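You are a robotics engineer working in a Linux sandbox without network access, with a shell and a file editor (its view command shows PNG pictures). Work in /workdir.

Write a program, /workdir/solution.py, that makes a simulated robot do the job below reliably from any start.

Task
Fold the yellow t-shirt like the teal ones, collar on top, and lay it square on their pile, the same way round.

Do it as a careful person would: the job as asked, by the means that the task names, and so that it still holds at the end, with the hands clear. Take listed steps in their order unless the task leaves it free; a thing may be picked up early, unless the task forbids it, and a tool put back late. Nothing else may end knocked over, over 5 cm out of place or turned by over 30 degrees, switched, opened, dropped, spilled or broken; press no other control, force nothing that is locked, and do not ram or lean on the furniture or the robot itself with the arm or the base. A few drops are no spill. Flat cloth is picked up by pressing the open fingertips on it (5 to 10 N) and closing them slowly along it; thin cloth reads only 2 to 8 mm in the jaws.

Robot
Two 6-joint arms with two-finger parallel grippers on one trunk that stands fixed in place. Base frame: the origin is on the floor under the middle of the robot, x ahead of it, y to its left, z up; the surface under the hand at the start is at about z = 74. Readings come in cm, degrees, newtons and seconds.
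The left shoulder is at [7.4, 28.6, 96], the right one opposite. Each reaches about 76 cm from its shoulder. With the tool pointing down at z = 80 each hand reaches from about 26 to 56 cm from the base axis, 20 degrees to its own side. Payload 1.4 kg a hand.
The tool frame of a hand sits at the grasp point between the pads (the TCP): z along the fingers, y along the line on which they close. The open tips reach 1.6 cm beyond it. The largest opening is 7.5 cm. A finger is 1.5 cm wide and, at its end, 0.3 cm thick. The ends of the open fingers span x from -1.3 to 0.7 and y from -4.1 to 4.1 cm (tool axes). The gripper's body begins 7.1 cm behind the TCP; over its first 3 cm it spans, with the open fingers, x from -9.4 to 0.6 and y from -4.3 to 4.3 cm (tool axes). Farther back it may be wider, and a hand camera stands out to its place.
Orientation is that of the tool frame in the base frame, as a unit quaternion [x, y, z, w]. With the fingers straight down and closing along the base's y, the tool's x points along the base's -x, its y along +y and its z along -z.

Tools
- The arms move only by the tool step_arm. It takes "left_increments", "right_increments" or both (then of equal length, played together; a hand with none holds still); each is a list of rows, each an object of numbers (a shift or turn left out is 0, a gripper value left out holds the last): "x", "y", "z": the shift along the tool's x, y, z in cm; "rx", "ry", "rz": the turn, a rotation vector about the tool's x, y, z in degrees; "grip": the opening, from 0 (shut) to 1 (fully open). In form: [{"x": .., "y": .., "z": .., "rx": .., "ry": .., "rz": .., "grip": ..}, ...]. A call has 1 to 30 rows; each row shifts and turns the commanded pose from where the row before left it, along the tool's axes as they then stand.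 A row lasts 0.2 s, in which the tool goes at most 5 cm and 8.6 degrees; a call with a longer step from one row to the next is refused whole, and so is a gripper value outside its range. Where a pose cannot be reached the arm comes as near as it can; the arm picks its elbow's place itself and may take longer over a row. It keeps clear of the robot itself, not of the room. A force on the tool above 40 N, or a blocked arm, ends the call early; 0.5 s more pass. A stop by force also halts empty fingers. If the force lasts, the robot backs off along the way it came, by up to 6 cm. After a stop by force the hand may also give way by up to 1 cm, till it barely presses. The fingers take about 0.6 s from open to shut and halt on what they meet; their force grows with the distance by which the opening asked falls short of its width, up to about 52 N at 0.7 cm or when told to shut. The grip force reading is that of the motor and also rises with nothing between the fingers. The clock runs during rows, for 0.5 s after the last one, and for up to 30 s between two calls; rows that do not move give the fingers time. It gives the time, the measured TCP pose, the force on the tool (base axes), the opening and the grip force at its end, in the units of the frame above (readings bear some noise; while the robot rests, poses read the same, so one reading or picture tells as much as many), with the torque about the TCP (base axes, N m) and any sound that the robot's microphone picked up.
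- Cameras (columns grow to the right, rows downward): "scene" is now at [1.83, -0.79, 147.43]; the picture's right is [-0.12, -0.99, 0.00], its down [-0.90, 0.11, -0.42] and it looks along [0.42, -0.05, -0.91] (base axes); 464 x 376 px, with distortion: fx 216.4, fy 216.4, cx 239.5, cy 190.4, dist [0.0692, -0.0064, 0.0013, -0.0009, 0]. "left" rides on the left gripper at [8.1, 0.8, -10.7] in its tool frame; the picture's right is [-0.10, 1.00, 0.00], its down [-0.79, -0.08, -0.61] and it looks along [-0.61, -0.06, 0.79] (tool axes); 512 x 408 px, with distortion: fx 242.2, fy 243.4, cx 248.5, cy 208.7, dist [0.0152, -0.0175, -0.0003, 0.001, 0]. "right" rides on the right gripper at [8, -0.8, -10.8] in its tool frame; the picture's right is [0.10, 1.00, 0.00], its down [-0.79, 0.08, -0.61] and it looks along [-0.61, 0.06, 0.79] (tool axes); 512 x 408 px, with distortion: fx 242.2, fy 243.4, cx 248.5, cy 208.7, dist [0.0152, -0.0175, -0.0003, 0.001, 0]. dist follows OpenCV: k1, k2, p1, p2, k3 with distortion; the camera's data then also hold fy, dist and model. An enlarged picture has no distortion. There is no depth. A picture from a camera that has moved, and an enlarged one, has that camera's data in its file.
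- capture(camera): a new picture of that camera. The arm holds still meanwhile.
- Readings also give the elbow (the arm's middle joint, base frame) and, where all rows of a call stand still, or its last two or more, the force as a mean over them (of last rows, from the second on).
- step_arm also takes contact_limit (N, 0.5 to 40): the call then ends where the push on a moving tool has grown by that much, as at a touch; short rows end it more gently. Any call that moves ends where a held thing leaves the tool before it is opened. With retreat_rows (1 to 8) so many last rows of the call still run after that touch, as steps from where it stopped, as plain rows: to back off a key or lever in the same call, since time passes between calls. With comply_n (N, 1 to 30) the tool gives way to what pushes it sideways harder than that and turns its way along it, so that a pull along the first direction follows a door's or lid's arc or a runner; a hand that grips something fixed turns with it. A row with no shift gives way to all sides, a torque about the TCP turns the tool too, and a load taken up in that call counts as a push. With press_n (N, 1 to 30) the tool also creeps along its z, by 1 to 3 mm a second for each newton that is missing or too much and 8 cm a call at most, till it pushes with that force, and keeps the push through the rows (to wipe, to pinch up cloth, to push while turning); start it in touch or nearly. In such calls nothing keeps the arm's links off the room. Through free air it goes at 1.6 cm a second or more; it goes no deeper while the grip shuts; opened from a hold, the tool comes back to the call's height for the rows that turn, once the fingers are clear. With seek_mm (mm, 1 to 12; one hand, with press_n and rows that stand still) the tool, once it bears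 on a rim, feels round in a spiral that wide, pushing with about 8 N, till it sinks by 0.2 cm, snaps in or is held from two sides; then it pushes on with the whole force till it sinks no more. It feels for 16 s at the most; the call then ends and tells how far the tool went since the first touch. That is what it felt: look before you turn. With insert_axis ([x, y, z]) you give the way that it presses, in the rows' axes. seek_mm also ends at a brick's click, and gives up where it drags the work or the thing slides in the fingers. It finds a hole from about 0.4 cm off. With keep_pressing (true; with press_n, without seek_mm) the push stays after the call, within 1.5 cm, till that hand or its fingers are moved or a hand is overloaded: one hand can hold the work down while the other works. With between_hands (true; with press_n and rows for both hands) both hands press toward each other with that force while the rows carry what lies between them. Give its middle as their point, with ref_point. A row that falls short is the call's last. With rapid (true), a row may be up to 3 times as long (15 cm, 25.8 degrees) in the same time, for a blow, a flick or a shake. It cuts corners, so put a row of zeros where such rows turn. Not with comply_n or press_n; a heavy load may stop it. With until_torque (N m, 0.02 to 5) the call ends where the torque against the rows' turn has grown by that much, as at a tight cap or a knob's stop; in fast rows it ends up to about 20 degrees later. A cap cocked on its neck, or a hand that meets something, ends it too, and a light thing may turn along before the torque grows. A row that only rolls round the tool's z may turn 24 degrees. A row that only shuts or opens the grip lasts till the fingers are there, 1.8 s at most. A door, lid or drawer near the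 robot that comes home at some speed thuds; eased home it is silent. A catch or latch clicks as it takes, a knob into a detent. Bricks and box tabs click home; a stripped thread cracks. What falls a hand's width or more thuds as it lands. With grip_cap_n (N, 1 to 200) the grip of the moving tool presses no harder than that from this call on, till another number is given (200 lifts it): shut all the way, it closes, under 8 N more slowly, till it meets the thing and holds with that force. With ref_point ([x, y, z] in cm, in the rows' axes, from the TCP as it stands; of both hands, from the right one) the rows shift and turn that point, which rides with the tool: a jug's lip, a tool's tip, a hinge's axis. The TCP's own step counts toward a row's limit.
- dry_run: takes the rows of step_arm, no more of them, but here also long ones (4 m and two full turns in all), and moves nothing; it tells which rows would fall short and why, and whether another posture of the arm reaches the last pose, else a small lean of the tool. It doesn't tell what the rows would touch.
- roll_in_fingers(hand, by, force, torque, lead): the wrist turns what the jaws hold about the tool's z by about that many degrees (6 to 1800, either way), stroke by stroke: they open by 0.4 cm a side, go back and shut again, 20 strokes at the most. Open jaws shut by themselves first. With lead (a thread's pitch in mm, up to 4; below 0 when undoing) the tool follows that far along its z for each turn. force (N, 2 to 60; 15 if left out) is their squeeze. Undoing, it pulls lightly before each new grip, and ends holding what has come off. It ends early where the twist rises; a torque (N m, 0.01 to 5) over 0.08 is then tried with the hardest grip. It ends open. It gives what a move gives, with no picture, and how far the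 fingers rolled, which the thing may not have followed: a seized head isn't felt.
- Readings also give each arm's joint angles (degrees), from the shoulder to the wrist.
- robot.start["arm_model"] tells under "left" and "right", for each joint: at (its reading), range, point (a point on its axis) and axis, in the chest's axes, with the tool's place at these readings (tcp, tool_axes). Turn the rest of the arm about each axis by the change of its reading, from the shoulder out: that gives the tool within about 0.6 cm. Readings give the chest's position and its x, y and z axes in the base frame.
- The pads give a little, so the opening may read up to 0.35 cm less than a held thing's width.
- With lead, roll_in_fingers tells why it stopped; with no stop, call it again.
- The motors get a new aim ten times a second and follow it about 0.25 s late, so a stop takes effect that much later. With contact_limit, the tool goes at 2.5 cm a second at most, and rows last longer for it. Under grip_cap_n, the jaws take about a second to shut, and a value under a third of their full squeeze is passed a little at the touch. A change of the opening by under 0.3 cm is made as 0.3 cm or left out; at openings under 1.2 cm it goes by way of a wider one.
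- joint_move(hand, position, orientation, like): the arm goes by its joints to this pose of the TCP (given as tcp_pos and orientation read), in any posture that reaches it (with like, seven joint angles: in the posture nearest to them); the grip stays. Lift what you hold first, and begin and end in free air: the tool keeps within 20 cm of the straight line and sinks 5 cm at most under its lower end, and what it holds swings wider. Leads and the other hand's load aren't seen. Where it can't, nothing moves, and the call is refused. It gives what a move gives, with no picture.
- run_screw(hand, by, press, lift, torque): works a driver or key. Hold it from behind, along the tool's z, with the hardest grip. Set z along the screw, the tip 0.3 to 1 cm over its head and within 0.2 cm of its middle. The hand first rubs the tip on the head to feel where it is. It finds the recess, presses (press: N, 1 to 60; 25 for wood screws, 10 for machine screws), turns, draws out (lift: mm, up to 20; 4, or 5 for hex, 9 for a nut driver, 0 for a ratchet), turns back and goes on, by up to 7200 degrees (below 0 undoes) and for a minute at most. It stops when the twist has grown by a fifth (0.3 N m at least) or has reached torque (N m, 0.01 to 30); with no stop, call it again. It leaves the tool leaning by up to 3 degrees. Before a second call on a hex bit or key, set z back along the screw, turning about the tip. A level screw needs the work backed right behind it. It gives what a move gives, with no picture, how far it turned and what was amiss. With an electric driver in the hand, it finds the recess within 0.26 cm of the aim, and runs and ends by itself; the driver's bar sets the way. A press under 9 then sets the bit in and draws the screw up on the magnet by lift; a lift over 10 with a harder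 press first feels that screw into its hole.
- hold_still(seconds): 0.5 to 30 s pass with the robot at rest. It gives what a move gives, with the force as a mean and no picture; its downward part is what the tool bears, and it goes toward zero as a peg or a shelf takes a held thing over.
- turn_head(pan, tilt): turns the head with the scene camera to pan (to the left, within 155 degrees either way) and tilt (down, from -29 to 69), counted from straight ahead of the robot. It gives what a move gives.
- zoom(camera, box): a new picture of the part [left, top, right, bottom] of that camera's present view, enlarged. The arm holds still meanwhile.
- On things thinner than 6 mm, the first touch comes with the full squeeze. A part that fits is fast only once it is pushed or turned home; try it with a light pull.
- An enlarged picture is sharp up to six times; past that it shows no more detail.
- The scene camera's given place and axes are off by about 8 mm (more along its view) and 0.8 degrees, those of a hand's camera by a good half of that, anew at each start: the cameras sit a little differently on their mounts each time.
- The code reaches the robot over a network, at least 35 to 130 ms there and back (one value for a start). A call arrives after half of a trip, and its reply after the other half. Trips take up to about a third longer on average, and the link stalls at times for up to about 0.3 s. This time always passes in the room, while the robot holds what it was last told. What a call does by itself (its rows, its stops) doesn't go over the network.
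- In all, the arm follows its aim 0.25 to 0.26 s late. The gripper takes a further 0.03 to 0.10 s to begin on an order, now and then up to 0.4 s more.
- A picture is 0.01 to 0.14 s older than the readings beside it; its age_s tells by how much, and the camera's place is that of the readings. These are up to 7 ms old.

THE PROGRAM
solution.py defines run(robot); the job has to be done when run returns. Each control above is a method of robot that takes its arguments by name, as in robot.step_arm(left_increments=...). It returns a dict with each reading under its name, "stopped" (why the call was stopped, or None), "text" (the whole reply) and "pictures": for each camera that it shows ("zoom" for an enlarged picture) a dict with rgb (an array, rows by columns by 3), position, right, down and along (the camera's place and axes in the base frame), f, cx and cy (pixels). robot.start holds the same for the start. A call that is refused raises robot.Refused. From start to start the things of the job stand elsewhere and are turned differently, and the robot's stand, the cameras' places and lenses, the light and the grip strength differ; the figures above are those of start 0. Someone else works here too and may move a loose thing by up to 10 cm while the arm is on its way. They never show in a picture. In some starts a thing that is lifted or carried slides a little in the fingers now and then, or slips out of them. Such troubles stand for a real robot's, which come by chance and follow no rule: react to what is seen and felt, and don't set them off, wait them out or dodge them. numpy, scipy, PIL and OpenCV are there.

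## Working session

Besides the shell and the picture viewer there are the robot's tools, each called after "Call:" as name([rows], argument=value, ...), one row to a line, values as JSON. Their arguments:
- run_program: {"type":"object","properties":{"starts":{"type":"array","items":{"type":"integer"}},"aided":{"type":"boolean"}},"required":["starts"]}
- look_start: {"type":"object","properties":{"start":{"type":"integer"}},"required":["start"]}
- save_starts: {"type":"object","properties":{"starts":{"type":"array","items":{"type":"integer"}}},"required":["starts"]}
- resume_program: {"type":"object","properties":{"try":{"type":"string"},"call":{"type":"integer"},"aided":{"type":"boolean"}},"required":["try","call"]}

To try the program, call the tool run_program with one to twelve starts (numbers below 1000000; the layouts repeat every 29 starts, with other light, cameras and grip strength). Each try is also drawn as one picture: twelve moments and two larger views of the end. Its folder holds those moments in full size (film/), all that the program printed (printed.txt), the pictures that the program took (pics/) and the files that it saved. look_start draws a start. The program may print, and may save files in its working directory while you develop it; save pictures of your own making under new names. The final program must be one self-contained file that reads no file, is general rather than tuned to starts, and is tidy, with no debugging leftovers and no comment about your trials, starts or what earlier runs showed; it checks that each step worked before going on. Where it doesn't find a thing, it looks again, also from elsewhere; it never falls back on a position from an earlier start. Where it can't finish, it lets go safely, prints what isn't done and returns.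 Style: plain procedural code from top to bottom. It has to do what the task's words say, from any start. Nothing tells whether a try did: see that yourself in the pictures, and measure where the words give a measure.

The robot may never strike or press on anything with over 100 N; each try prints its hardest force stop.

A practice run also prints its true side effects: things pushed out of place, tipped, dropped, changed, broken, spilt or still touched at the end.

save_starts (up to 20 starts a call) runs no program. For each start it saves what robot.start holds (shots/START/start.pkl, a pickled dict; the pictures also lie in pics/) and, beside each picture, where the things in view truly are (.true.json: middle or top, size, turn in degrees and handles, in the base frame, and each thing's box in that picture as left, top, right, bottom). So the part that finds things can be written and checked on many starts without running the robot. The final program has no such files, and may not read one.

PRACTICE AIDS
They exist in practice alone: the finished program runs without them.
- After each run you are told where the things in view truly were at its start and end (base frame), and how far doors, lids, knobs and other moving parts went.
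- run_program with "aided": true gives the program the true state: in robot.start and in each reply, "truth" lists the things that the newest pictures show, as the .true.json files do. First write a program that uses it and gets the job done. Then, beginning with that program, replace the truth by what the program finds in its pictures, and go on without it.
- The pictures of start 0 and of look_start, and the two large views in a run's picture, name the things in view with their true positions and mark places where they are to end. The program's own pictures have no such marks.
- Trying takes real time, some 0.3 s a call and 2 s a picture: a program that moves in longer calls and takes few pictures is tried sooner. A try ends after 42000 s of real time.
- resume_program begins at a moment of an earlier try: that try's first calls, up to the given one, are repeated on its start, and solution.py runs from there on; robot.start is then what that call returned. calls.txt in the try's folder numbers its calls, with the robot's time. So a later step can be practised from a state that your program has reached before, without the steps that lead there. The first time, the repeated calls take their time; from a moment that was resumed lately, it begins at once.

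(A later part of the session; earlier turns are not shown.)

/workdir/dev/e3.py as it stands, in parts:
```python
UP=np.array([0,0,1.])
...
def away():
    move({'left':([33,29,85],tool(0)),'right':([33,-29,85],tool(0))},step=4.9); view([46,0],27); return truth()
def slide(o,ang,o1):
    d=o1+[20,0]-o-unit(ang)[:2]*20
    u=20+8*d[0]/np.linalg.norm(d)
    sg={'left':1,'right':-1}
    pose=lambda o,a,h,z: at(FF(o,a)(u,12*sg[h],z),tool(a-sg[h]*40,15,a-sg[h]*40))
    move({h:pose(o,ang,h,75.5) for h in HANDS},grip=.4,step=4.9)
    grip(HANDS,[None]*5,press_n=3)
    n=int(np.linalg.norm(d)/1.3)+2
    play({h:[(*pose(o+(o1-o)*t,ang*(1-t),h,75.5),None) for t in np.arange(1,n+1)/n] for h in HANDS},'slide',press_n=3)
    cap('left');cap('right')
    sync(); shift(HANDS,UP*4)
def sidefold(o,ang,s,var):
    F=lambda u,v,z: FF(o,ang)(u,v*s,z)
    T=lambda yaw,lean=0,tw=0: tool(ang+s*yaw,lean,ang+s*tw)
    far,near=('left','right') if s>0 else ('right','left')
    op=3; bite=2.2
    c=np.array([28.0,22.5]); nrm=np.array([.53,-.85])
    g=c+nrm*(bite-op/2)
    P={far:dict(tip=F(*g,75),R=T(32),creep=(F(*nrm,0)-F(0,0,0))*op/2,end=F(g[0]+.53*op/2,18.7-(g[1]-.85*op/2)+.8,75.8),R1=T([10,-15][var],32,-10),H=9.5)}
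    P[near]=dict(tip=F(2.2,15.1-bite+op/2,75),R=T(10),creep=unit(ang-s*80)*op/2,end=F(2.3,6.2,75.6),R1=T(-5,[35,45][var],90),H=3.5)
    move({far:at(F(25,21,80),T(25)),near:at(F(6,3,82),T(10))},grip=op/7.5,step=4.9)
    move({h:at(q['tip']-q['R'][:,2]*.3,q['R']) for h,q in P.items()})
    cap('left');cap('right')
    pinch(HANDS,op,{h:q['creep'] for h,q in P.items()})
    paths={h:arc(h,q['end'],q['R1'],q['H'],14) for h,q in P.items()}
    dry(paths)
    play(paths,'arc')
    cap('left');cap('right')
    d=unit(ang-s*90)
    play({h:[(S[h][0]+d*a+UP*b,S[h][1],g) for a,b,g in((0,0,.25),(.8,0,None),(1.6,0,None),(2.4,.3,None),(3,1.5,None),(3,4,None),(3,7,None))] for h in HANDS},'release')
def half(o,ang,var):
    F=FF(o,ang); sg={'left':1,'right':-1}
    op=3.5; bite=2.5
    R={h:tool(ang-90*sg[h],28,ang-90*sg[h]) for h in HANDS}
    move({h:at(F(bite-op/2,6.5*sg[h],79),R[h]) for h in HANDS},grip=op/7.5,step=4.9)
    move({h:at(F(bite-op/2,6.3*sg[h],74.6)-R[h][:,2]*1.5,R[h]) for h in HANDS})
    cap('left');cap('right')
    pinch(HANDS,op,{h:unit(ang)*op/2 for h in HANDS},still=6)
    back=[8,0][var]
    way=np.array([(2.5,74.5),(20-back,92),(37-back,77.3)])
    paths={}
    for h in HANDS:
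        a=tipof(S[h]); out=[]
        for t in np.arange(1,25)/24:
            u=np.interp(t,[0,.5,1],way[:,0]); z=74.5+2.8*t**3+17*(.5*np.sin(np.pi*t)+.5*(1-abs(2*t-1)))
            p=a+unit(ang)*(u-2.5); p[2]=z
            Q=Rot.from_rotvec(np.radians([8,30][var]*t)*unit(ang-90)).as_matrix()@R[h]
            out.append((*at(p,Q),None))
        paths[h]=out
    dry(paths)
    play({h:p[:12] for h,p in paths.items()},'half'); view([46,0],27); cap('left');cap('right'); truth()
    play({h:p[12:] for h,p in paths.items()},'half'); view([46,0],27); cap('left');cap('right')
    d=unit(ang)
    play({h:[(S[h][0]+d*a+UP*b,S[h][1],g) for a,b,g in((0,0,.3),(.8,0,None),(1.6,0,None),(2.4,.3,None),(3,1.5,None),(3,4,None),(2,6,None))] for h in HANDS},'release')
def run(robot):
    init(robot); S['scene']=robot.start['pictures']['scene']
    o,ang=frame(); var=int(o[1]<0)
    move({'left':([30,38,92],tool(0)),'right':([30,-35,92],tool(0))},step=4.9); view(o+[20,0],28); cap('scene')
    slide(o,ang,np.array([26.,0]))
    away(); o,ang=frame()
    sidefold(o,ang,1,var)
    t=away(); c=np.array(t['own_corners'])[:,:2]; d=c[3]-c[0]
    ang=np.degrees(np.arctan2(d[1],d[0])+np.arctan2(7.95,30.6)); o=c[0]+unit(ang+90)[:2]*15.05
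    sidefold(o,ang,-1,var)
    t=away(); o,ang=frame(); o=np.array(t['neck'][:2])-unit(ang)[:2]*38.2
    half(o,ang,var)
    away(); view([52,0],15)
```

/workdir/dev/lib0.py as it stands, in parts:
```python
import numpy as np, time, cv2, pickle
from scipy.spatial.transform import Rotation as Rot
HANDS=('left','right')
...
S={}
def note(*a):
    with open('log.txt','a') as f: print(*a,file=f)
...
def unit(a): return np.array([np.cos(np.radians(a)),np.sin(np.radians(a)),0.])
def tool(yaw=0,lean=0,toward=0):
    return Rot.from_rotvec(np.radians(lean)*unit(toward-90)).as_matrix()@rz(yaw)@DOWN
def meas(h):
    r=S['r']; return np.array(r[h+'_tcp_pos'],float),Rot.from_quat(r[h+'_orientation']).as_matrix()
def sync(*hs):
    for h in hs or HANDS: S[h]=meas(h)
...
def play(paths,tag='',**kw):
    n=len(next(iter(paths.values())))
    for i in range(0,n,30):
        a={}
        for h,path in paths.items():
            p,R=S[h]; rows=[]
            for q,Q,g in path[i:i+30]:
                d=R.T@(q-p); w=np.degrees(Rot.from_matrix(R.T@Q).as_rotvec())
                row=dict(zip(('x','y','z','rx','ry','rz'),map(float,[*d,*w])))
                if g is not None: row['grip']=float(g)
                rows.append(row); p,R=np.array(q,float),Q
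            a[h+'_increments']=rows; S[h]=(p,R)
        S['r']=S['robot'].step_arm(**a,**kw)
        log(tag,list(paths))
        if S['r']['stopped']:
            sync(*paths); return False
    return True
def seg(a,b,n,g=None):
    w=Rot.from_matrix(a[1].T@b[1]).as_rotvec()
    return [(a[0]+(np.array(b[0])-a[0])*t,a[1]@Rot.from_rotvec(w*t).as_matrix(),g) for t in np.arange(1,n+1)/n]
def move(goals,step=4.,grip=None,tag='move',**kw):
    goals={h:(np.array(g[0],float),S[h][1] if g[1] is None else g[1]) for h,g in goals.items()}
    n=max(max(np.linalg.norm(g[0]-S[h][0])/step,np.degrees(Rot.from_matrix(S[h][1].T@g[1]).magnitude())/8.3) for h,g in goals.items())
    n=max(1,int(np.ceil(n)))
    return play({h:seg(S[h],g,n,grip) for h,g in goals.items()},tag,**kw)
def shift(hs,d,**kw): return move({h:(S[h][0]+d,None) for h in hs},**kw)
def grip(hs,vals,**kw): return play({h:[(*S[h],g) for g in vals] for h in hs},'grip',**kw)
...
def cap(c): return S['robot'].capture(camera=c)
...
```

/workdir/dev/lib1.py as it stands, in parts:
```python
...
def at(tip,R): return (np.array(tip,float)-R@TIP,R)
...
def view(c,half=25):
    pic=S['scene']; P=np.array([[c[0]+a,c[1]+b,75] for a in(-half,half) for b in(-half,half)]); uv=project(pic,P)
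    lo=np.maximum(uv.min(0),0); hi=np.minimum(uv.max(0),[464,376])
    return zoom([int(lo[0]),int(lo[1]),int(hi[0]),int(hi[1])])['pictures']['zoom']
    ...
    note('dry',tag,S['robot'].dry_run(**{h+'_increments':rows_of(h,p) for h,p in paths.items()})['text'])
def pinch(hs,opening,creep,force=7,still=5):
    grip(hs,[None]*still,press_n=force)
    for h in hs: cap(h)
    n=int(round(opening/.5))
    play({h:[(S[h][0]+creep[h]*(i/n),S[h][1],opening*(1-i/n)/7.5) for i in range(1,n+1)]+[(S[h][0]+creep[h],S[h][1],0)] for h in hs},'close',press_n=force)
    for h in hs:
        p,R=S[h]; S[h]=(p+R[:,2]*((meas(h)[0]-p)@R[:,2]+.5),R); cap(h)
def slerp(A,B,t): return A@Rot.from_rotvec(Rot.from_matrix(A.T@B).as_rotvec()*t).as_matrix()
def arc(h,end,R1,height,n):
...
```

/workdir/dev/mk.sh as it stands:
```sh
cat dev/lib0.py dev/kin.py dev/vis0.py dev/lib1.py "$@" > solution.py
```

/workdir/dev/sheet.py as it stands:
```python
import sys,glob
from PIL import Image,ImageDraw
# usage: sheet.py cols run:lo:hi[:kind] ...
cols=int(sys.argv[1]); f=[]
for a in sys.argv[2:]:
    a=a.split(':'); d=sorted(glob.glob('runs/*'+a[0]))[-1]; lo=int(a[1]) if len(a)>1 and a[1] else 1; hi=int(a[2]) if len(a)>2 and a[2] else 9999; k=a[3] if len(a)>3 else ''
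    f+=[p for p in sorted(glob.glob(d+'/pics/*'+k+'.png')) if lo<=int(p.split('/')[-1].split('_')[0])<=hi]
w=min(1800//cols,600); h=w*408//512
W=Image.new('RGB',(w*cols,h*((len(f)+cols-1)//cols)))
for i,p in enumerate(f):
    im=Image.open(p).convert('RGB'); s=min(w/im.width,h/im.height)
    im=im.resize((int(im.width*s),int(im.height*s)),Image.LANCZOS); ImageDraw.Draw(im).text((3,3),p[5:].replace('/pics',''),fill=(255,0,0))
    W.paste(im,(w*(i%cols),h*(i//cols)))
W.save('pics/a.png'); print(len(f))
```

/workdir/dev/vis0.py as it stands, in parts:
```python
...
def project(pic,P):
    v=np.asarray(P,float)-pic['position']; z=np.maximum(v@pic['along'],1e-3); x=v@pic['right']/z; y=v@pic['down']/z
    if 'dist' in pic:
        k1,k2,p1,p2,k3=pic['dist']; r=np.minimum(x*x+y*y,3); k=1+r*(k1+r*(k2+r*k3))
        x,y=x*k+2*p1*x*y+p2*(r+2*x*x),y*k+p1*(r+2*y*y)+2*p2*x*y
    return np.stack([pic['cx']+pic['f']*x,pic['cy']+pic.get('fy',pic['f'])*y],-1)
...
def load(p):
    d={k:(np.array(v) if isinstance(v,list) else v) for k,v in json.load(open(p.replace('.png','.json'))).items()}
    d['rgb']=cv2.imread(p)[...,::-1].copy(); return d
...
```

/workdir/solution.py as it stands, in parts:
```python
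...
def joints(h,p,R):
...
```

```bash
cd /workdir && python3 - <<'E'
s=open('dev/lib0.py').read()
s=s.replace("""            sync(*paths); return False
""","""            sync(*paths)
            if 'contact_limit' in kw: return False
            raise Abort(S['r']['stopped'])
        for h in paths:
            (p,R),(q,Q)=S[h],meas(h)
            if 'press_n' in kw:
                S[h]=(p+R[:,2]*((q-p)@R[:,2]+max(0,S['r'][h+'_wrist_force'][2])/14),R); continue
            e=np.linalg.norm(p-q); w=np.degrees(Rot.from_matrix(R.T@Q).magnitude())
            if e>1.5 or w>5: raise Abort('short')
            if tag=='move' and (e>.45 or w>.8): sync(h)
""").replace("def note(","class Abort(Exception): pass\ndef note(")
s=s.replace("import numpy as np, time, cv2, pickle","import numpy as np, time, cv2, pickle\nnp.set_printoptions(suppress=True)")
open('dev/lib0.py','w').write(s)
s=open('dev/lib1.py').read()
a=s.index('def pinch'); b=s.index('def slerp')
s=s[:a]+'''def pinch(hs,opening,creep,force=7,still=5):
    grip(hs,[None]*still,press_n=force)
    for h in hs: cap(h)
    n=int((opening-1)/.65); f=[(1-1/opening)*i/n for i in range(1,n+1)]
    play({h:[(S[h][0]+creep[h]*t*1.3,S[h][1],opening*(1-t)/7.5) for t in f]+[(S[h][0]+creep[h]*f[-1]*1.3,S[h][1],0)] for h in hs},'close',press_n=force)
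    for h in hs: cap(h)
'''+s[b:]
open('dev/lib1.py','w').write(s)
s=open('dev/e3.py').read()
s=s.replace("grip(HANDS,[None]*5,press_n=3)","grip(HANDS,[None]*4,press_n=7); p0={h:S[h][0]-pose(o,ang,h,75)[0] for h in HANDS}")
s=s.replace("pose(o,ang,h,75.5) for h in HANDS},grip=.4","pose(o,ang,h,75.2) for h in HANDS},grip=.4")
s=s.replace("(*pose(o+(o1-o)*t,ang*(1-t),h,75.5),None)","(pose(o+(o1-o)*t,ang*(1-t),h,75)[0]+p0[h],pose(o,ang*(1-t),h,75)[1],None)").replace("np.arange(1,n+1)/n] for h in HANDS},'slide',press_n=3","np.arange(1,n+1)/n*1.05] for h in HANDS},'slide',press_n=3")
s=s.replace("sync(); shift(HANDS,UP*4)","shift(HANDS,UP*4)")
s=s.replace("[33,29,85]","[33,29,88]").replace("[33,-29,85]","[33,-29,88]")
s=s.replace("R1=T([10,-15][var],32,-10)","R1=T([25,10][var],32,-10)")
s=s.replace("R=T(10),creep=unit(ang-s*80)*op/2,end=F(2.3,6.2,75.6),R1=T(-5,[35,45][var],90)","R=T([10,178][var]),creep=unit(ang-s*85)*op/2,end=F(2.3,6.2,75.6),R1=T([5,172][var],50,[97,90][var])")
s=s.replace("near:at(F(6,3,82),T(10))","near:at(F(4,8,82),T([10,160][var]))")
s=s.replace("(3,1.5,None),(3,4,None),(2,6,None))] for h in HANDS},'release')","(2.4,1.5,None),(1,4,None),(-1,6,None))] for h in HANDS},'release')")
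s=s.replace("back=[8,0][var]","back=[10,6][var]").replace("[8,30][var]*t","[8,20][var]*t")
s=s.replace("def run(robot):","def main(robot):").replace("var=int(o[1]<0)","var=int(o[1]>0)").replace("np.array([26.,0])","np.array([25.5,0])")
s+='''def run(robot):
    try: main(robot)
    except Abort as e:
        print('abort',e); view([46,0],27); cap('left'); cap('right')
'''
open('dev/e3.py','w').write(s)
E
sh dev/mk.sh dev/e3.py; python3 - <<'E'
exec(open('solution.py').read())
for tip,R in [((27.7,14.4,75),tool(10)),((27.7,14.4,75),tool(178)),((29.5,8,82),tool(160)),((27.8,10,78),slerp(tool(178),tool(172,50,90),.5)),((27.8,6.2,75.6),tool(172,50,90)),((27.8,3.2,82.6),tool(172,50,90)),((27.8,3.2,82.6),tool(5,50,97)),
  ((26.3,-6.3,74.6),tool(90,28,90)),((35.5,-6.3,92),tool(90,28,90)),((55,-6.3,79),Rot.from_rotvec(np.radians(8)*unit(-90)).as_matrix()@tool(90,28,90)),((59,-6.3,79),Rot.from_rotvec(np.radians(20)*unit(-90)).as_matrix()@tool(90,28,90))]:
    j,m,_=joints('right',*at(tip,R)); print(tip,j.round(),round(m,1))
a=at((27.8,3.2,82.6),tool(172,50,90)); 
for p,R,_ in seg(a,(np.array([33,-29,88]),tool(0)),8): print(joints('right',p,R)[0].round())
E
```

```text
(27.7, 14.4, 75) [60. 71. 41. 68. 90. 50.] 1.5
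(27.7, 14.4, 75) [  68.   58.   67.   55.   90. -110.] 5.5
(29.5, 8, 82) [ 64.  43.  78.  59.  90. -96.] 8.0
(27.8, 10, 78) [  61.   31.  115.   12.   78. -112.] 18.7
(27.8, 6.2, 75.6) [  52.   35.  144.  -42.   62. -109.] 29.8
(27.8, 3.2, 82.6) [  48.   13.  148.  -23.   59. -112.] 31.6
(27.8, 3.2, 82.6) [ 36.  26. 126.  -2.  48.  42.] 23.0
(26.3, -6.3, 74.6) [ 43.  21. 140.  -0.  70. -44.] 28.2
(35.5, -6.3, 92) [ 32.  13. 101.  50.  67. -54.] 14.2
(55, -6.3, 79) [ 22.  55.  65.  41.  67. -66.] 5.1
(59, -6.3, 79) [ 22.  54.  71.  26.  71. -68.] 6.3
[ 47.   5. 153. -23.  68. -92.]
[ 46.  -2. 154. -16.  76. -73.]
[ 43.  -7. 152.  -4.  82. -57.]
[ 37.  -8. 147.   8.  86. -42.]
[ 30.  -6. 140.  20.  88. -29.]
[ 21.  -2. 132.  32.  89. -18.]
[ 12.   5. 123.  43.  90.  -8.]
[  2.  13. 113.  54.  90.   2.]
```

Call:
run_program(starts=[19,12], aided=true)

```text
start 19: the program ran to its end; ended at 77 s after 68 calls; force stops 0; side effects: none; picture: runs/009_start19/film.png
truly, at the start (base frame, cm): yellow t-shirt middle [42.5, -0.5, 74.2], its own corners (two of the hem, then the upper outer ends) [[21.5, -14.9, 74.2], [22.5, 15.2, 74.2], [53.4, 22.1, 74.3], [51.8, -23.9, 74.3]], the middle of its top edge [60.5, -1.1, 74.2], 100% lying open; folded teal t-shirt middle [39.1, -49.9, 77.0], turned -77.0 degrees; folded teal t-shirt middle [38.4, -49.2, 75.0], turned -80.0 degrees
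truly, at the end (base frame, cm): yellow t-shirt middle [50.2, 2.3, 75.0], its own corners (two of the hem, then the upper outer ends) [[41.7, 10.7, 75.3], [58.0, 6.5, 77.8], [55.2, -2.1, 74.9], [56.3, 4.9, 75.6]], the middle of its top edge [63.3, -1.4, 74.2], 38% lying open; folded teal t-shirt middle [39.1, -49.9, 77.0], turned -77.0 degrees; folded teal t-shirt middle [38.4, -49.2, 75.0], turned -80.0 degrees

start 12: the program ran to its end; ended at 74 s after 68 calls; force stops 0; side effects: none; picture: runs/009_start12/film.png
truly, at the start (base frame, cm): yellow t-shirt middle [42.2, -2.3, 74.2], its own corners (two of the hem, then the upper outer ends) [[21.5, -17.2, 74.2], [21.8, 13.0, 74.2], [52.5, 20.6, 74.3], [52.0, -25.5, 74.3]], the middle of its top edge [60.2, -2.5, 74.2], 100% lying open; folded teal t-shirt middle [32.2, -47.7, 77.0], turned -86.0 degrees; folded teal t-shirt middle [31.6, -47.3, 75.0], turned -89.0 degrees
truly, at the end (base frame, cm): yellow t-shirt middle [46.9, 2.7, 75.1], its own corners (two of the hem, then the upper outer ends) [[34.5, 9.1, 75.1], [50.5, 3.6, 75.8], [53.7, -2.9, 75.5], [54.3, 3.2, 75.9]], the middle of its top edge [61.4, 1.1, 74.2], 40% lying open; folded teal t-shirt middle [32.2, -47.7, 77.0], turned -86.0 degrees; folded teal t-shirt middle [31.6, -47.3, 75.0], turned -89.0 degrees
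```

```bash
cd /workdir && for d in $(ls -d runs/* | tail -2); do echo $d; grep -v " move " $d/log.txt | cut -c1-230 | uniq; done; python3 dev/sheet.py 5 _start12:4::zoom _start19:4::zoom
```

```text
runs/009_start12
   truth {'centre': [42.2, -2.3, 74.2], 'top_z': 74.8, 'own_corners': [[21.5, -17.2, 74.2], [21.8, 13.0, 74.2], [52.5, 20.6, 74.3], [52.0, -25.5, 74.3]], 'lies_open': 1.0, 'neck': [60.2, -2.5, 74.2]}
   37   5.7 grip l [48.17  9.79 75.83] err [ 0.07 -0.29 -0.84] 0.4deg F [-2.9, 1.6, 5.1] gap 2.96 0.0 
   37   5.7 grip r [ 47.93 -14.72  76.08] err [ 0.09  0.1  -0.59] 0.3deg F [-1.1, -0.4, 7.4] gap 3.0 0.0 
   78   7.3 slide l [52.05 12.03 75.86] err [-0.2  -0.33  0.39] 0.6deg F [-2.8, 0.1, 2.0] gap 2.96 0.1 
   78   7.3 slide r [ 52.11 -12.31  76.24] err [-0.14 -0.16  0.66] 0.1deg F [-0.9, 0.2, 1.2] gap 3.02 0.1 
   truth {'centre': [46.2, -0.4, 74.2], 'top_z': 74.9, 'own_corners': [[25.9, -15.6, 74.2], [25.7, 14.5, 74.2], [56.2, 22.6, 74.1], [56.4, -23.2, 74.1]], 'lies_open': 1.0, 'neck': [64.1, -0.3, 74.2]}
  148  15.2 grip l [53.66 21.43 75.72] err [-0.11  0.05 -1.18] 0.3deg F [-1.0, 0.9, 6.5] gap 2.94 0.1 
  148  15.2 grip r [27.49 13.79 75.92] err [-0.12 -0.02 -0.98] 0.2deg F [0.6, 1.0, 6.6] gap 3.02 0.1 
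  317  21.5 close l [54.1  20.49 75.7 ] err [-0.37  0.21  0.44] 0.7deg F [-1.1, 1.5, 8.7] gap 0.42 18.8 
  317  21.5 close r [27.53 13.01 75.92] err [-0.2   0.49  0.47] 1.6deg F [0.0, 0.4, 8.1] gap 0.36 15.5 
dry  every row is in reach
  416  25.3 arc l [53.85 -1.24 76.83] err [-0.05  0.24 -0.2 ] 0.5deg F [-1.1, 1.7, 0.9] gap 0.42 18.8 
  416  25.3 arc r [27.82  4.44 76.58] err [-0.1   0.02 -0.06] 0.5deg F [-1.1, 0.1, 1.8] gap 0.32 14.2 
     > the right forearm leant on something, up to 10 N
  545  32.3 release l [54.01 -4.13 83.65] err [ 0.09  0.35 -0.38] 0.4deg F [-3.5, 2.0, -0.7] gap 1.92 0.2 
  545  32.3 release r [27.99  1.14 83.48] err [ 0.05 -0.28 -0.16] 0.3deg F [0.6, 0.6, -1.5] gap 1.84 0.0 
   truth {'centre': [45.1, -2.8, 74.4], 'top_z': 76.8, 'own_corners': [[24.9, -15.5, 74.2], [26.0, 1.7, 76.7], [55.8, -4.8, 75.8], [55.8, -22.5, 74.2]], 'lies_open': 0.78, 'neck': [62.7, 0.9, 74.2]}
  604  40.3 grip l [ 26.38 -14.54  75.96] err [ 0.04 -0.1  -0.61] 0.2deg F [0.4, 2.0, 7.0] gap 3.02 0.0 
  604  40.3 grip r [ 53.26 -21.44  75.64] err [ 0.05 -0.13 -1.26] 0.3deg F [-0.7, -1.1, 4.7] gap 3.04 0.0 
  634  41.9 close l [ 26.49 -13.65  75.98] err [ 0.08 -0.51  0.52] 1.0deg F [0.9, -1.3, 7.9] gap 0.2 46.7 
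  634  41.9 close r [ 53.66 -20.47  75.61] err [-0.21 -0.29  0.31] 0.9deg F [-3.2, -1.8, 6.3] gap 0.2 42.6 
dry  every row is in reach
  696  45.4 arc r [52.55  1.27 77.15] err [ 0.08 -0.27  0.12] 0.4deg F [-0.1, 0.0, 2.0] gap 0.2 42.2 
  696  45.4 arc l [26.82 -5.36 76.64] err [ 0.09 -0.02  0.  ] 0.5deg F [0.8, -1.0, -0.9] gap 0.2 46.1 
  741  47.7 release l [26.57 -2.55 83.3 ] err [-0.07 -0.21 -0.34] 0.2deg F [1.0, 0.3, -0.8] gap 1.9 0.1 
  741  47.7 release r [52.44  4.24 83.61] err [ 0.06 -0.3  -0.42] 0.4deg F [0.0, -0.5, -0.1] gap 1.9 0.1 
   truth {'centre': [44.6, 0.4, 74.7], 'top_z': 76.6, 'own_corners': [[25.6, -4.9, 74.9], [25.5, 1.2, 75.6], [55.3, -3.0, 75.5], [55.0, 3.1, 76.0]], 'lies_open': 0.56, 'neck': [62.1, 2.2, 74.2]}
  797  55.8 grip l [23.97  5.85 76.38] err [-0.02 -0.2  -0.82] 0.3deg F [-0.2, 0.7, 1.1] gap 3.5 0.1 
  797  55.8 grip r [25.82 -9.3  76.31] err [ 0.06  0.6  -0.89] 0.5deg F [-0.3, -1.1, 0.9] gap 3.5 0.0 
  909  62.1 close l [25.75  5.31 76.01] err [ 0.09 -0.5  -0.4 ] 0.9deg F [-1.0, 1.8, 8.0] gap 0.22 11.4 
  909  62.1 close r [27.39 -8.85 75.82] err [ 0.07  0.34 -0.39] 0.3deg F [0.1, -3.1, 8.7] gap 0.0 3.4 
dry  every row is in reach
  963  65.3 half l [32.89  6.3  93.56] err [-0.19  0.22  0.44] 0.5deg F [-1.3, 0.8, -1.3] gap 0.22 10.8 
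  963  65.3 half r [34.9  -8.08 93.53] err [ 0.27 -0.22  0.41] 0.4deg F [-1.5, -0.6, -0.9] gap 0.0 4.3 
   truth {'centre': [45.1, 2.3, 77.3], 'top_z': 92.7, 'own_corners': [[28.5, 6.8, 77.9], [31.9, 2.4, 90.5], [53.7, -2.9, 75.5], [54.3, 3.2, 76.0]], 'lies_open': 0.42, 'neck': [61.4, 1.1, 74.2]}
  998  68.5 half l [49.63  8.27 78.96] err [-0.26  0.32  0.4 ] 0.8deg F [-2.6, 0.9, 0.3] gap 0.22 10.8 
  998  68.5 half r [51.66 -5.81 79.26] err [0.22 0.18 0.7 ] 0.6deg F [1.6, 0.1, 0.4] gap 0.0 3.3 
 1023  70.9 release l [48.64  7.98 84.91] err [-0.26  0.14  0.35] 0.2deg F [2.2, -0.7, -0.4] gap 2.24 0.0 
 1023  70.9 release r [50.53 -6.19 84.88] err [ 0.09 -0.09  0.32] 0.8deg F [3.2, 1.4, 0.1] gap 2.2 0.1 
   truth {'centre': [46.9, 2.7, 75.1], 'top_z': 78.7, 'own_corners': [[34.5, 9.1, 75.1], [50.5, 3.6, 75.8], [53.7, -2.9, 75.5], [54.3, 3.2, 75.9]], 'lies_open': 0.4, 'neck': [61.4, 1.1, 74.2]}
runs/009_start19
   truth {'centre': [42.5, -0.5, 74.2], 'top_z': 74.8, 'own_corners': [[21.5, -14.9, 74.2], [22.5, 15.2, 74.2], [53.4, 22.1, 74.3], [51.8, -23.9, 74.3]], 'lies_open': 1.0, 'neck': [60.5, -1.1, 74.2]}
   41   5.8 grip l [50.08 11.72 76.07] err [ 0.31  0.01 -0.6 ] 0.4deg F [-2.3, 1.4, 7.4] gap 2.96 0.0 
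   41   5.8 grip r [ 49.21 -12.95  75.73] err [ 0.25  0.23 -0.94] 0.3deg F [-2.2, -0.6, 2.4] gap 3.04 0.0 
   80   7.2 slide l [53.17 12.44 76.12] err [-0.09  0.15  0.58] 0.2deg F [-3.0, 1.4, 2.5] gap 2.96 0.0 
   80   7.2 slide r [ 53.25 -12.18  75.78] err [-0.06  0.05  0.24] 0.2deg F [-3.2, -2.0, 0.7] gap 3.04 0.0 
   truth {'centre': [46.0, -0.1, 74.2], 'top_z': 74.9, 'own_corners': [[25.7, -15.3, 74.2], [25.5, 14.8, 74.2], [56.1, 22.7, 74.1], [56.1, -22.8, 74.1]], 'lies_open': 1.0, 'neck': [64.0, 0.0, 74.2]}
  149  17.6 grip l [53.63 21.73 75.73] err [ 0.06  0.05 -1.17] 0.2deg F [3.3, 0.4, 6.3] gap 2.96 0.0 
  149  17.6 grip r [28.07 14.11 75.69] err [ 0.06 -0.05 -1.21] 0.2deg F [-0.9, -0.5, 3.9] gap 3.06 0.2 
  315  23.9 close l [54.04 20.81 75.67] err [-0.23  0.23  0.39] 0.4deg F [1.9, 2.3, 7.8] gap 0.15 49.6 
  315  23.9 close r [28.41 13.29 75.61] err [0.28 0.43 0.2 ] 1.1deg F [-1.8, 0.4, 7.1] gap 0.0 1.7 
dry  every row is in reach
  401  27.5 arc l [53.62 -1.   77.1 ] err [-0.06  0.11  0.09] 0.5deg F [-2.7, 1.9, 1.4] gap 0.15 49.4 
  401  27.5 arc r [28.31  4.63 76.57] err [ 0.15 -0.08 -0.03] 0.3deg F [0.4, 1.0, 1.2] gap 0.0 0.4 
  452  29.8 release l [53.7  -3.87 83.71] err [-0.    0.24 -0.3 ] 0.1deg F [2.4, -1.0, -1.1] gap 1.86 0.0 
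  452  29.8 release r [28.2   1.61 83.52] err [ 0.02 -0.1  -0.08] 0.3deg F [-0.5, -0.1, -1.9] gap 1.9 0.1 
   truth {'centre': [46.0, -1.8, 74.4], 'top_z': 76.1, 'own_corners': [[25.2, -14.2, 74.2], [25.9, 9.2, 74.7], [56.2, -2.0, 75.2], [55.8, -22.7, 74.2]], 'lies_open': 0.84, 'neck': [63.8, -0.1, 74.2]}
  513  42.3 grip l [ 27.77 -13.4   76.48] err [ 0.06  0.18 -0.42] 0.4deg F [-1.7, 1.6, 6.8] gap 2.94 0.0 
  513  42.3 grip r [ 53.29 -21.28  75.74] err [ 0.09  0.09 -1.16] 0.3deg F [-1.7, -1.1, 5.0] gap 2.98 0.1 
  564  44.4 close l [ 28.13 -12.82  76.46] err [ 0.28 -0.53  0.47] 1.5deg F [-0.9, 1.1, 5.7] gap 0.29 54.0 
  564  44.4 close r [ 53.74 -20.35  75.7 ] err [-0.17 -0.08  0.32] 0.6deg F [-0.2, -1.9, 8.7] gap 0.3 53.9 
dry  every row is in reach
  650  48.1 arc r [53.44  1.42 77.02] err [-0.1   0.    0.01] 0.6deg F [-0.6, 0.4, 1.1] gap 0.29 54.5 
  650  48.1 arc l [28.17 -4.21 76.69] err [ 0.2  -0.07  0.09] 0.7deg F [0.3, 0.9, 2.7] gap 0.29 54.2 
  686  50.5 release l [28.03 -0.96 83.23] err [ 0.01  0.18 -0.37] 0.3deg F [0.5, -0.1, -0.3] gap 1.88 0.0 
  686  50.5 release r [53.65  4.36 83.66] err [ 0.06 -0.06 -0.35] 0.5deg F [-0.9, -1.1, -1.0] gap 1.88 0.0 
   truth {'centre': [45.7, 1.5, 74.6], 'top_z': 76.9, 'own_corners': [[25.5, -1.3, 76.7], [26.2, 10.7, 75.1], [55.1, -2.0, 75.0], [55.5, 4.8, 76.8]], 'lies_open': 0.59, 'neck': [63.3, -0.9, 74.2]}
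  754  61.4 grip l [27.51 12.22 76.21] err [ 0.06 -0.35 -0.99] 0.3deg F [0.0, 0.5, 4.9] gap 3.48 0.0 
  754  61.4 grip r [25.07 -3.01 76.42] err [-0.01  0.28 -0.78] 0.2deg F [-1.0, -1.1, 0.3] gap 3.5 0.0 
  821  65.0 close l [28.86 11.71 76.14] err [-0.1   0.02  0.16] 0.7deg F [-0.9, 0.7, 8.1] gap 0.29 33.1 
  821  65.0 close r [26.95 -2.48 75.79] err [ 0.21  0.66 -0.67] 0.7deg F [-0.7, -0.6, 6.4] gap 0.0 42.2 
dry  every row is in reach
  869  68.2 half l [40.03 10.23 93.4 ] err [-0.05  0.41  0.3 ] 0.5deg F [0.2, -1.0, 0.0] gap 0.29 32.7 
  869  68.2 half r [37.88 -4.35 93.39] err [-0.11 -0.17  0.29] 0.1deg F [0.7, 1.8, 0.5] gap 0.0 41.5 
   truth {'centre': [47.8, 2.3, 76.8], 'top_z': 93.4, 'own_corners': [[33.5, 8.3, 77.6], [39.8, 8.9, 92.8], [55.0, -2.0, 75.0], [55.6, 4.9, 76.8]], 'lies_open': 0.42, 'neck': [63.2, -1.1, 74.2]}
  923  71.4 half l [56.53  7.71 78.78] err [-0.16  0.37  0.28] 0.7deg F [-3.3, 1.1, -0.4] gap 0.29 32.6 
  923  71.4 half r [54.41 -6.78 78.84] err [-0.18 -0.12  0.34] 0.2deg F [0.6, 0.7, 0.2] gap 0.0 41.5 
  966  73.8 release l [55.69  7.89 84.7 ] err [-0.01  0.4   0.2 ] 0.4deg F [3.9, -1.4, -0.3] gap 2.28 0.1 
  966  73.8 release r [53.56 -6.68 84.62] err [-0.04 -0.17  0.12] 0.2deg F [2.2, 0.6, -1.3] gap 2.2 0.1 
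   truth {'centre': [50.2, 2.3, 75.0], 'top_z': 78.5, 'own_corners': [[41.7, 10.7, 75.3], [58.0, 6.5, 77.8], [55.2, -2.1, 74.9], [56.3, 4.9, 75.6]], 'lies_open': 0.38, 'neck': [63.3, -1.4, 74.2]}
14
```

View /workdir/pics/a.png

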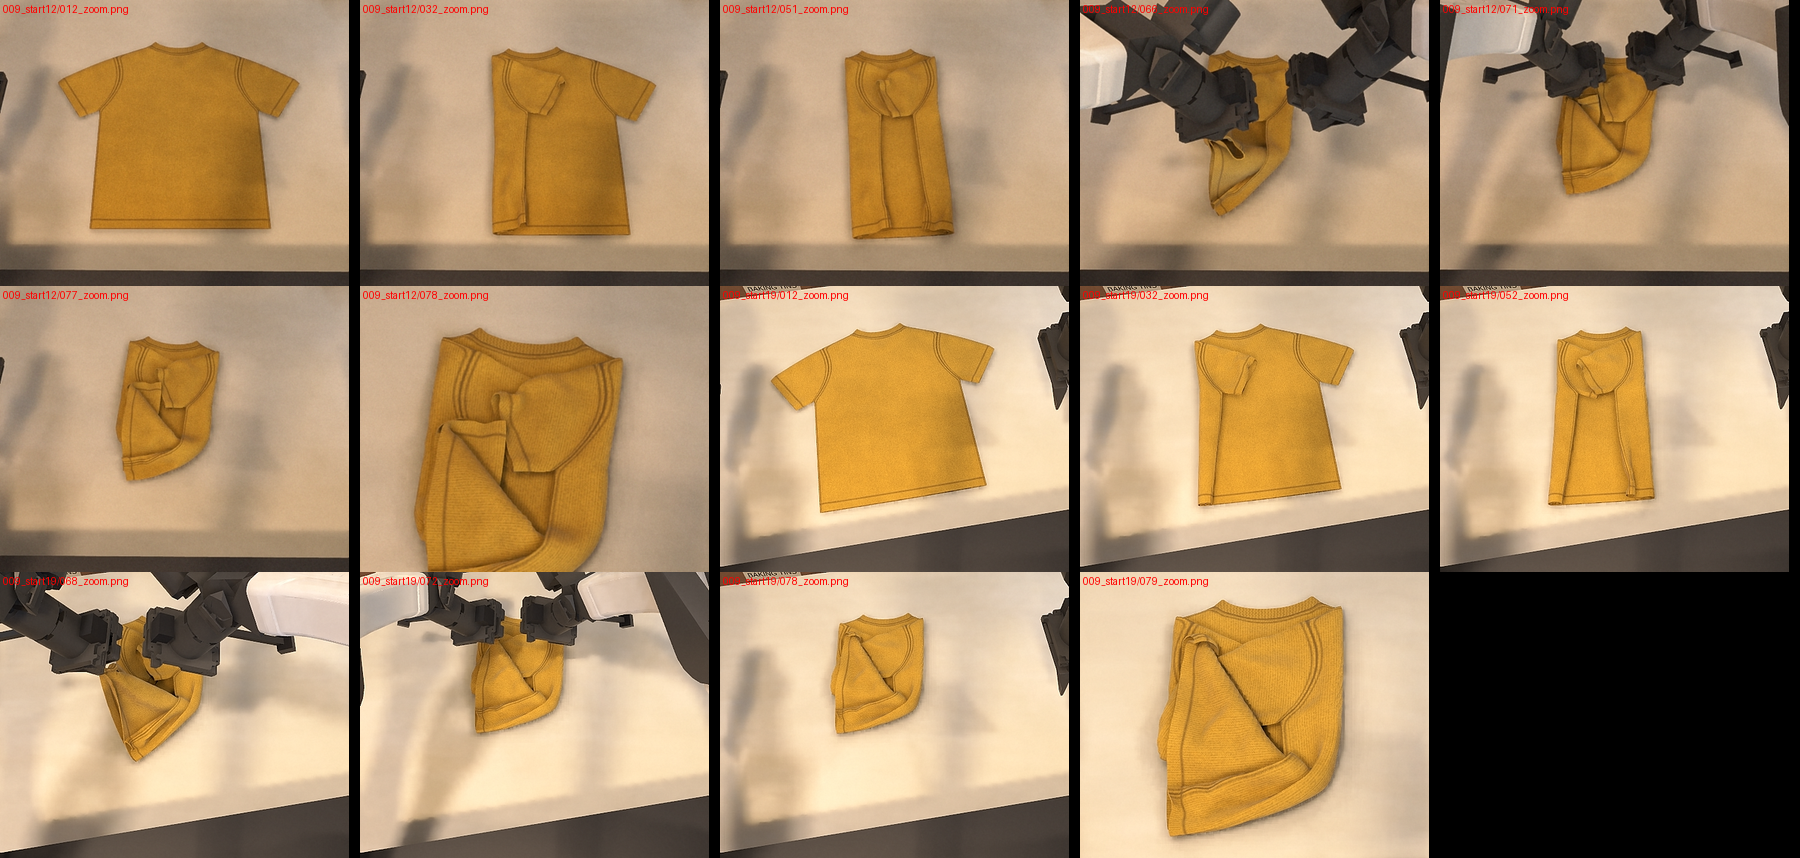

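```bash
cd /workdir && python3 dev/sheet.py 5 _start19:16:29:right _start19:36:49:left _start19:56:64 _start12:16:29:right _start12:56:64; cat runs/009_start12/calls.txt | tr '\n' ';'
```

```text
23
1 2.0 s step_arm;2 2.1 s zoom;3 2.1 s capture;4 4.3 s step_arm;5 5.7 s step_arm;6 7.3 s step_arm;7 7.3 s capture;8 7.4 s capture;9 8.2 s step_arm;10 10.1 s step_arm;11 10.1 s zoom;12 12.3 s step_arm;13 13.5 s step_arm;14 13.5 s capture;15 13.6 s capture;16 15.2 s step_arm;17 15.3 s capture;18 15.3 s capture;19 21.5 s step_arm;20 21.6 s capture;21 21.6 s capture;22 21.7 s dry_run;23 25.3 s step_arm;24 25.4 s capture;25 25.4 s capture;26 32.3 s step_arm;27 34.7 s step_arm;28 34.8 s zoom;29 36.9 s step_arm;30 38.6 s step_arm;31 38.7 s capture;32 38.8 s capture;33 40.3 s step_arm;34 40.4 s capture;35 40.5 s capture;36 41.9 s step_arm;37 41.9 s capture;38 42.0 s capture;39 42.1 s dry_run;40 45.4 s step_arm;41 45.5 s capture;42 45.6 s capture;43 47.7 s step_arm;44 49.9 s step_arm;45 50.0 s zoom;46 53.1 s step_arm;47 53.9 s step_arm;48 54.0 s capture;49 54.0 s capture;50 55.8 s step_arm;51 55.9 s capture;52 55.9 s capture;53 62.1 s step_arm;54 62.2 s capture;55 62.2 s capture;56 62.3 s dry_run;57 65.3 s step_arm;58 65.4 s zoom;59 65.5 s capture;60 65.5 s capture;61 68.5 s step_arm;62 68.5 s zoom;63 68.6 s capture;64 68.7 s capture;65 70.9 s step_arm;66 74.0 s step_arm;67 74.1 s zoom;68 74.2 s zoom;
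```

View /workdir/pics/a.png

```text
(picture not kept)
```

```bash
cd /workdir && cat > dev/t3.py <<'E'
exec(open('dev/lib0.py').read()); exec(open('dev/vis0.py').read())
rows=[];crops=[]
for s in range(29):
    d=pickle.load(open(f'shots/{s}/start.pkl','rb'))
    th=json.load(open(f'shots/{s}/pics/000_scene.true.json'))['things']
    out=f'{s:2d}'
    for c in ('scene','left','right'):
        pic=d['pictures'][c]; hsv=cv2.cvtColor(cv2.GaussianBlur(pic['rgb'],(0,0),1),cv2.COLOR_RGB2HSV)
        y=[t for t in th if 'yellow' in t['name']]
        if not y: continue
        o=np.array(y[0]['centre'])
        g=np.mgrid[-16:16:1.,-30:30:1.].reshape(2,-1).T; P=o+np.c_[g,g[:,0]*0]
        uv=project(pic,P).round().astype(int); k=(uv[:,0]>=0)&(uv[:,0]<hsv.shape[1])&(uv[:,1]>=0)&(uv[:,1]<(hsv.shape[0] if c=='scene' else 160))
        v=hsv[uv[k,1],uv[k,0]].astype(int)
        Y=v[(v[:,1]>140)&(v[:,0]<45)]; T=v[(v[:,1]<=140)&(v[:,2]>85)&(v[:,0]<60)]
        q=lambda a,p: '%3d'%np.percentile(a,p) if len(a) else ' - '
        out+=f' | H{q(Y[:,0],2)}{q(Y[:,0],98)} S{q(Y[:,1],8)} V{q(Y[:,2],5)} tS{q(T[:,1],90)}'
        if c!='scene':
            out+=' fV%3d fS%3d'%(np.percentile(hsv[330:400,150:330,2],90),np.percentile(hsv[330:400,150:330,1],50))
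            R=Rot.from_quat(d[c+'_orientation']).as_matrix()
            for sg in(-1,1):
                u=project(pic,d[c+'_tcp_pos']+R@[.3,sg*3.9,1.6]); M=np.array([[2.5,0,50-2.5*u[0]],[0,2.5,50-2.5*u[1]]])
                im=cv2.warpAffine(pic['rgb'],M,(100,100)); cv2.circle(im,(50,50),2,(255,0,0),-1); crops.append(im)
    print(out)
while len(crops)%16: crops.append(im*0)
cv2.imwrite('pics/a.png',np.vstack([np.hstack(crops[i:i+16]) for i in range(0,len(crops),16)])[...,::-1])
E
python3 dev/t3.py
```

```text
 0 | H 18 20 S172 V130 tS 77 | H 18 19 S198 V119 tS 92 fV 77 fS 38 | H 17 19 S202 V104 tS 98 fV 75 fS 25
 1 | H 17 18 S159 V106 tS124 | H 17 18 S194 V167 tS 72 fV 66 fS 41 | H 17 18 S198 V145 tS 76 fV 65 fS 21
 2 | H 15 18 S173 V118 tS 88 | H 17 18 S200 V130 tS 81 fV 48 fS 77 | H 17 19 S193 V131 tS 71 fV 63 fS 16
 3 | H 15 18 S166 V112 tS106 | H 18 19 S198 V123 tS 79 fV 54 fS 21 | H 18 19 S199 V159 tS 79 fV117 fS 11
 4 | H 17 20 S173 V139 tS 89 | H 18 20 S189 V102 tS 90 fV 89 fS 15 | H 18 21 S177 V127 tS 78 fV126 fS 10
 5 | H 18 21 S172 V137 tS 88 | H 17 19 S197 V135 tS 97 fV 51 fS 45 | H 18 21 S188 V119 tS 74 fV 67 fS 22
 6 | H 18 20 S160 V164 tS115 | H 17 18 S193 V187 tS 70 fV107 fS 26 | H 17 19 S190 V175 tS 77 fV 95 fS 20
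 7 | H 17 19 S183 V156 tS 81 | H 18 19 S191 V139 tS 71 fV 58 fS 18 | H 17 18 S193 V154 tS 85 fV 67 fS 34
 8 | H 18 19 S166 V113 tS 75 | H 17 18 S197 V135 tS 82 fV 53 fS 36 | H 18 19 S189 V125 tS 59 fV 55 fS 20
 9 | H 17 18 S168 V122 tS 91 | H 17 18 S200 V118 tS 84 fV 57 fS 32 | H 18 19 S195 V148 tS 77 fV150 fS 42
10 | H 20 21 S167 V111 tS 67 | H 18 19 S193 V119 tS 74 fV 88 fS 18 | H 18 19 S191 V130 tS 76 fV 81 fS 25
11 | H 17 18 S160 V118 tS102 | H 17 18 S199 V164 tS 86 fV 72 fS 30 | H -  -  S -  V -  tS 88 fV 86 fS 28
12 | H 17 18 S181 V149 tS 93 | H 17 18 S199 V163 tS 96 fV 70 fS 54 | H 17 18 S195 V158 tS 91 fV 63 fS 49
13 | H 17 18 S176 V126 tS 87 | H 18 19 S198 V138 tS 81 fV 68 fS 17 | H 17 18 S194 V124 tS 83 fV 57 fS 31
14 | H 17 19 S179 V177 tS 90 | H 17 18 S197 V144 tS 91 fV 95 fS 26 | H 17 19 S181 V146 tS 82 fV149 fS 17
15 | H 18 20 S176 V129 tS 73 | H 18 20 S192 V126 tS 80 fV 81 fS 15 | H 18 19 S189 V142 tS 87 fV 96 fS 14
16 | H 17 19 S173 V136 tS 88 | H 17 19 S195 V123 tS 90 fV 60 fS 21 | H 17 19 S199 V147 tS 85 fV 97 fS 15
17 | H 17 18 S185 V123 tS 91 | H 17 18 S201 V144 tS 92 fV 61 fS 38 | H 16 18 S205 V153 tS101 fV 74 fS 40
18 | H 21 24 S162 V131 tS 96 | H 18 21 S188 V132 tS 90 fV112 fS 12 | H 17 19 S200 V127 tS 96 fV123 fS 18
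19 | H 18 19 S171 V156 tS 80 | H 17 18 S196 V194 tS 72 fV 83 fS 63 | H 17 18 S193 V160 tS 71 fV 74 fS 45
20 | H 19 21 S170 V144 tS 81 | H 18 19 S187 V164 tS 69 fV101 fS 18 | H 18 20 S182 V172 tS 69 fV 89 fS 17
21 | H 18 20 S165 V126 tS 76 | H 18 19 S194 V123 tS 76 fV 55 fS 22 | H 19 21 S179 V119 tS 55 fV 59 fS 20
22 | H 18 19 S170 V159 tS 95 | H 19 21 S186 V184 tS 75 fV 92 fS 21 | H 19 21 S192 V173 tS 68 fV108 fS 17
23 | H 17 18 S174 V122 tS 89 | H 16 18 S202 V140 tS 87 fV 56 fS 64 | H 16 18 S198 V135 tS 85 fV 57 fS 49
24 | H 17 19 S175 V144 tS 94 | H 18 20 S189 V137 tS 76 fV 73 fS 19 | H 18 20 S188 V160 tS 69 fV 97 fS 22
25 | H 17 18 S166 V142 tS 86 | H 17 18 S195 V189 tS 67 fV 69 fS 62 | H 19 19 S193 V203 tS 64 fV 79 fS 31
26 | H 17 18 S189 V144 tS 88 | H 17 19 S199 V154 tS 84 fV 60 fS 65 | H 17 18 S202 V138 tS 83 fV 70 fS 35
27 | H 18 19 S165 V171 tS108 | H 17 18 S199 V154 tS 90 fV 69 fS 43 | H 17 18 S198 V180 tS 88 fV 96 fS 21
28 | H 17 19 S182 V156 tS 87 | H 17 18 S199 V146 tS 87 fV 61 fS 36 | H 17 18 S196 V150 tS 93 fV 67 fS 48
```

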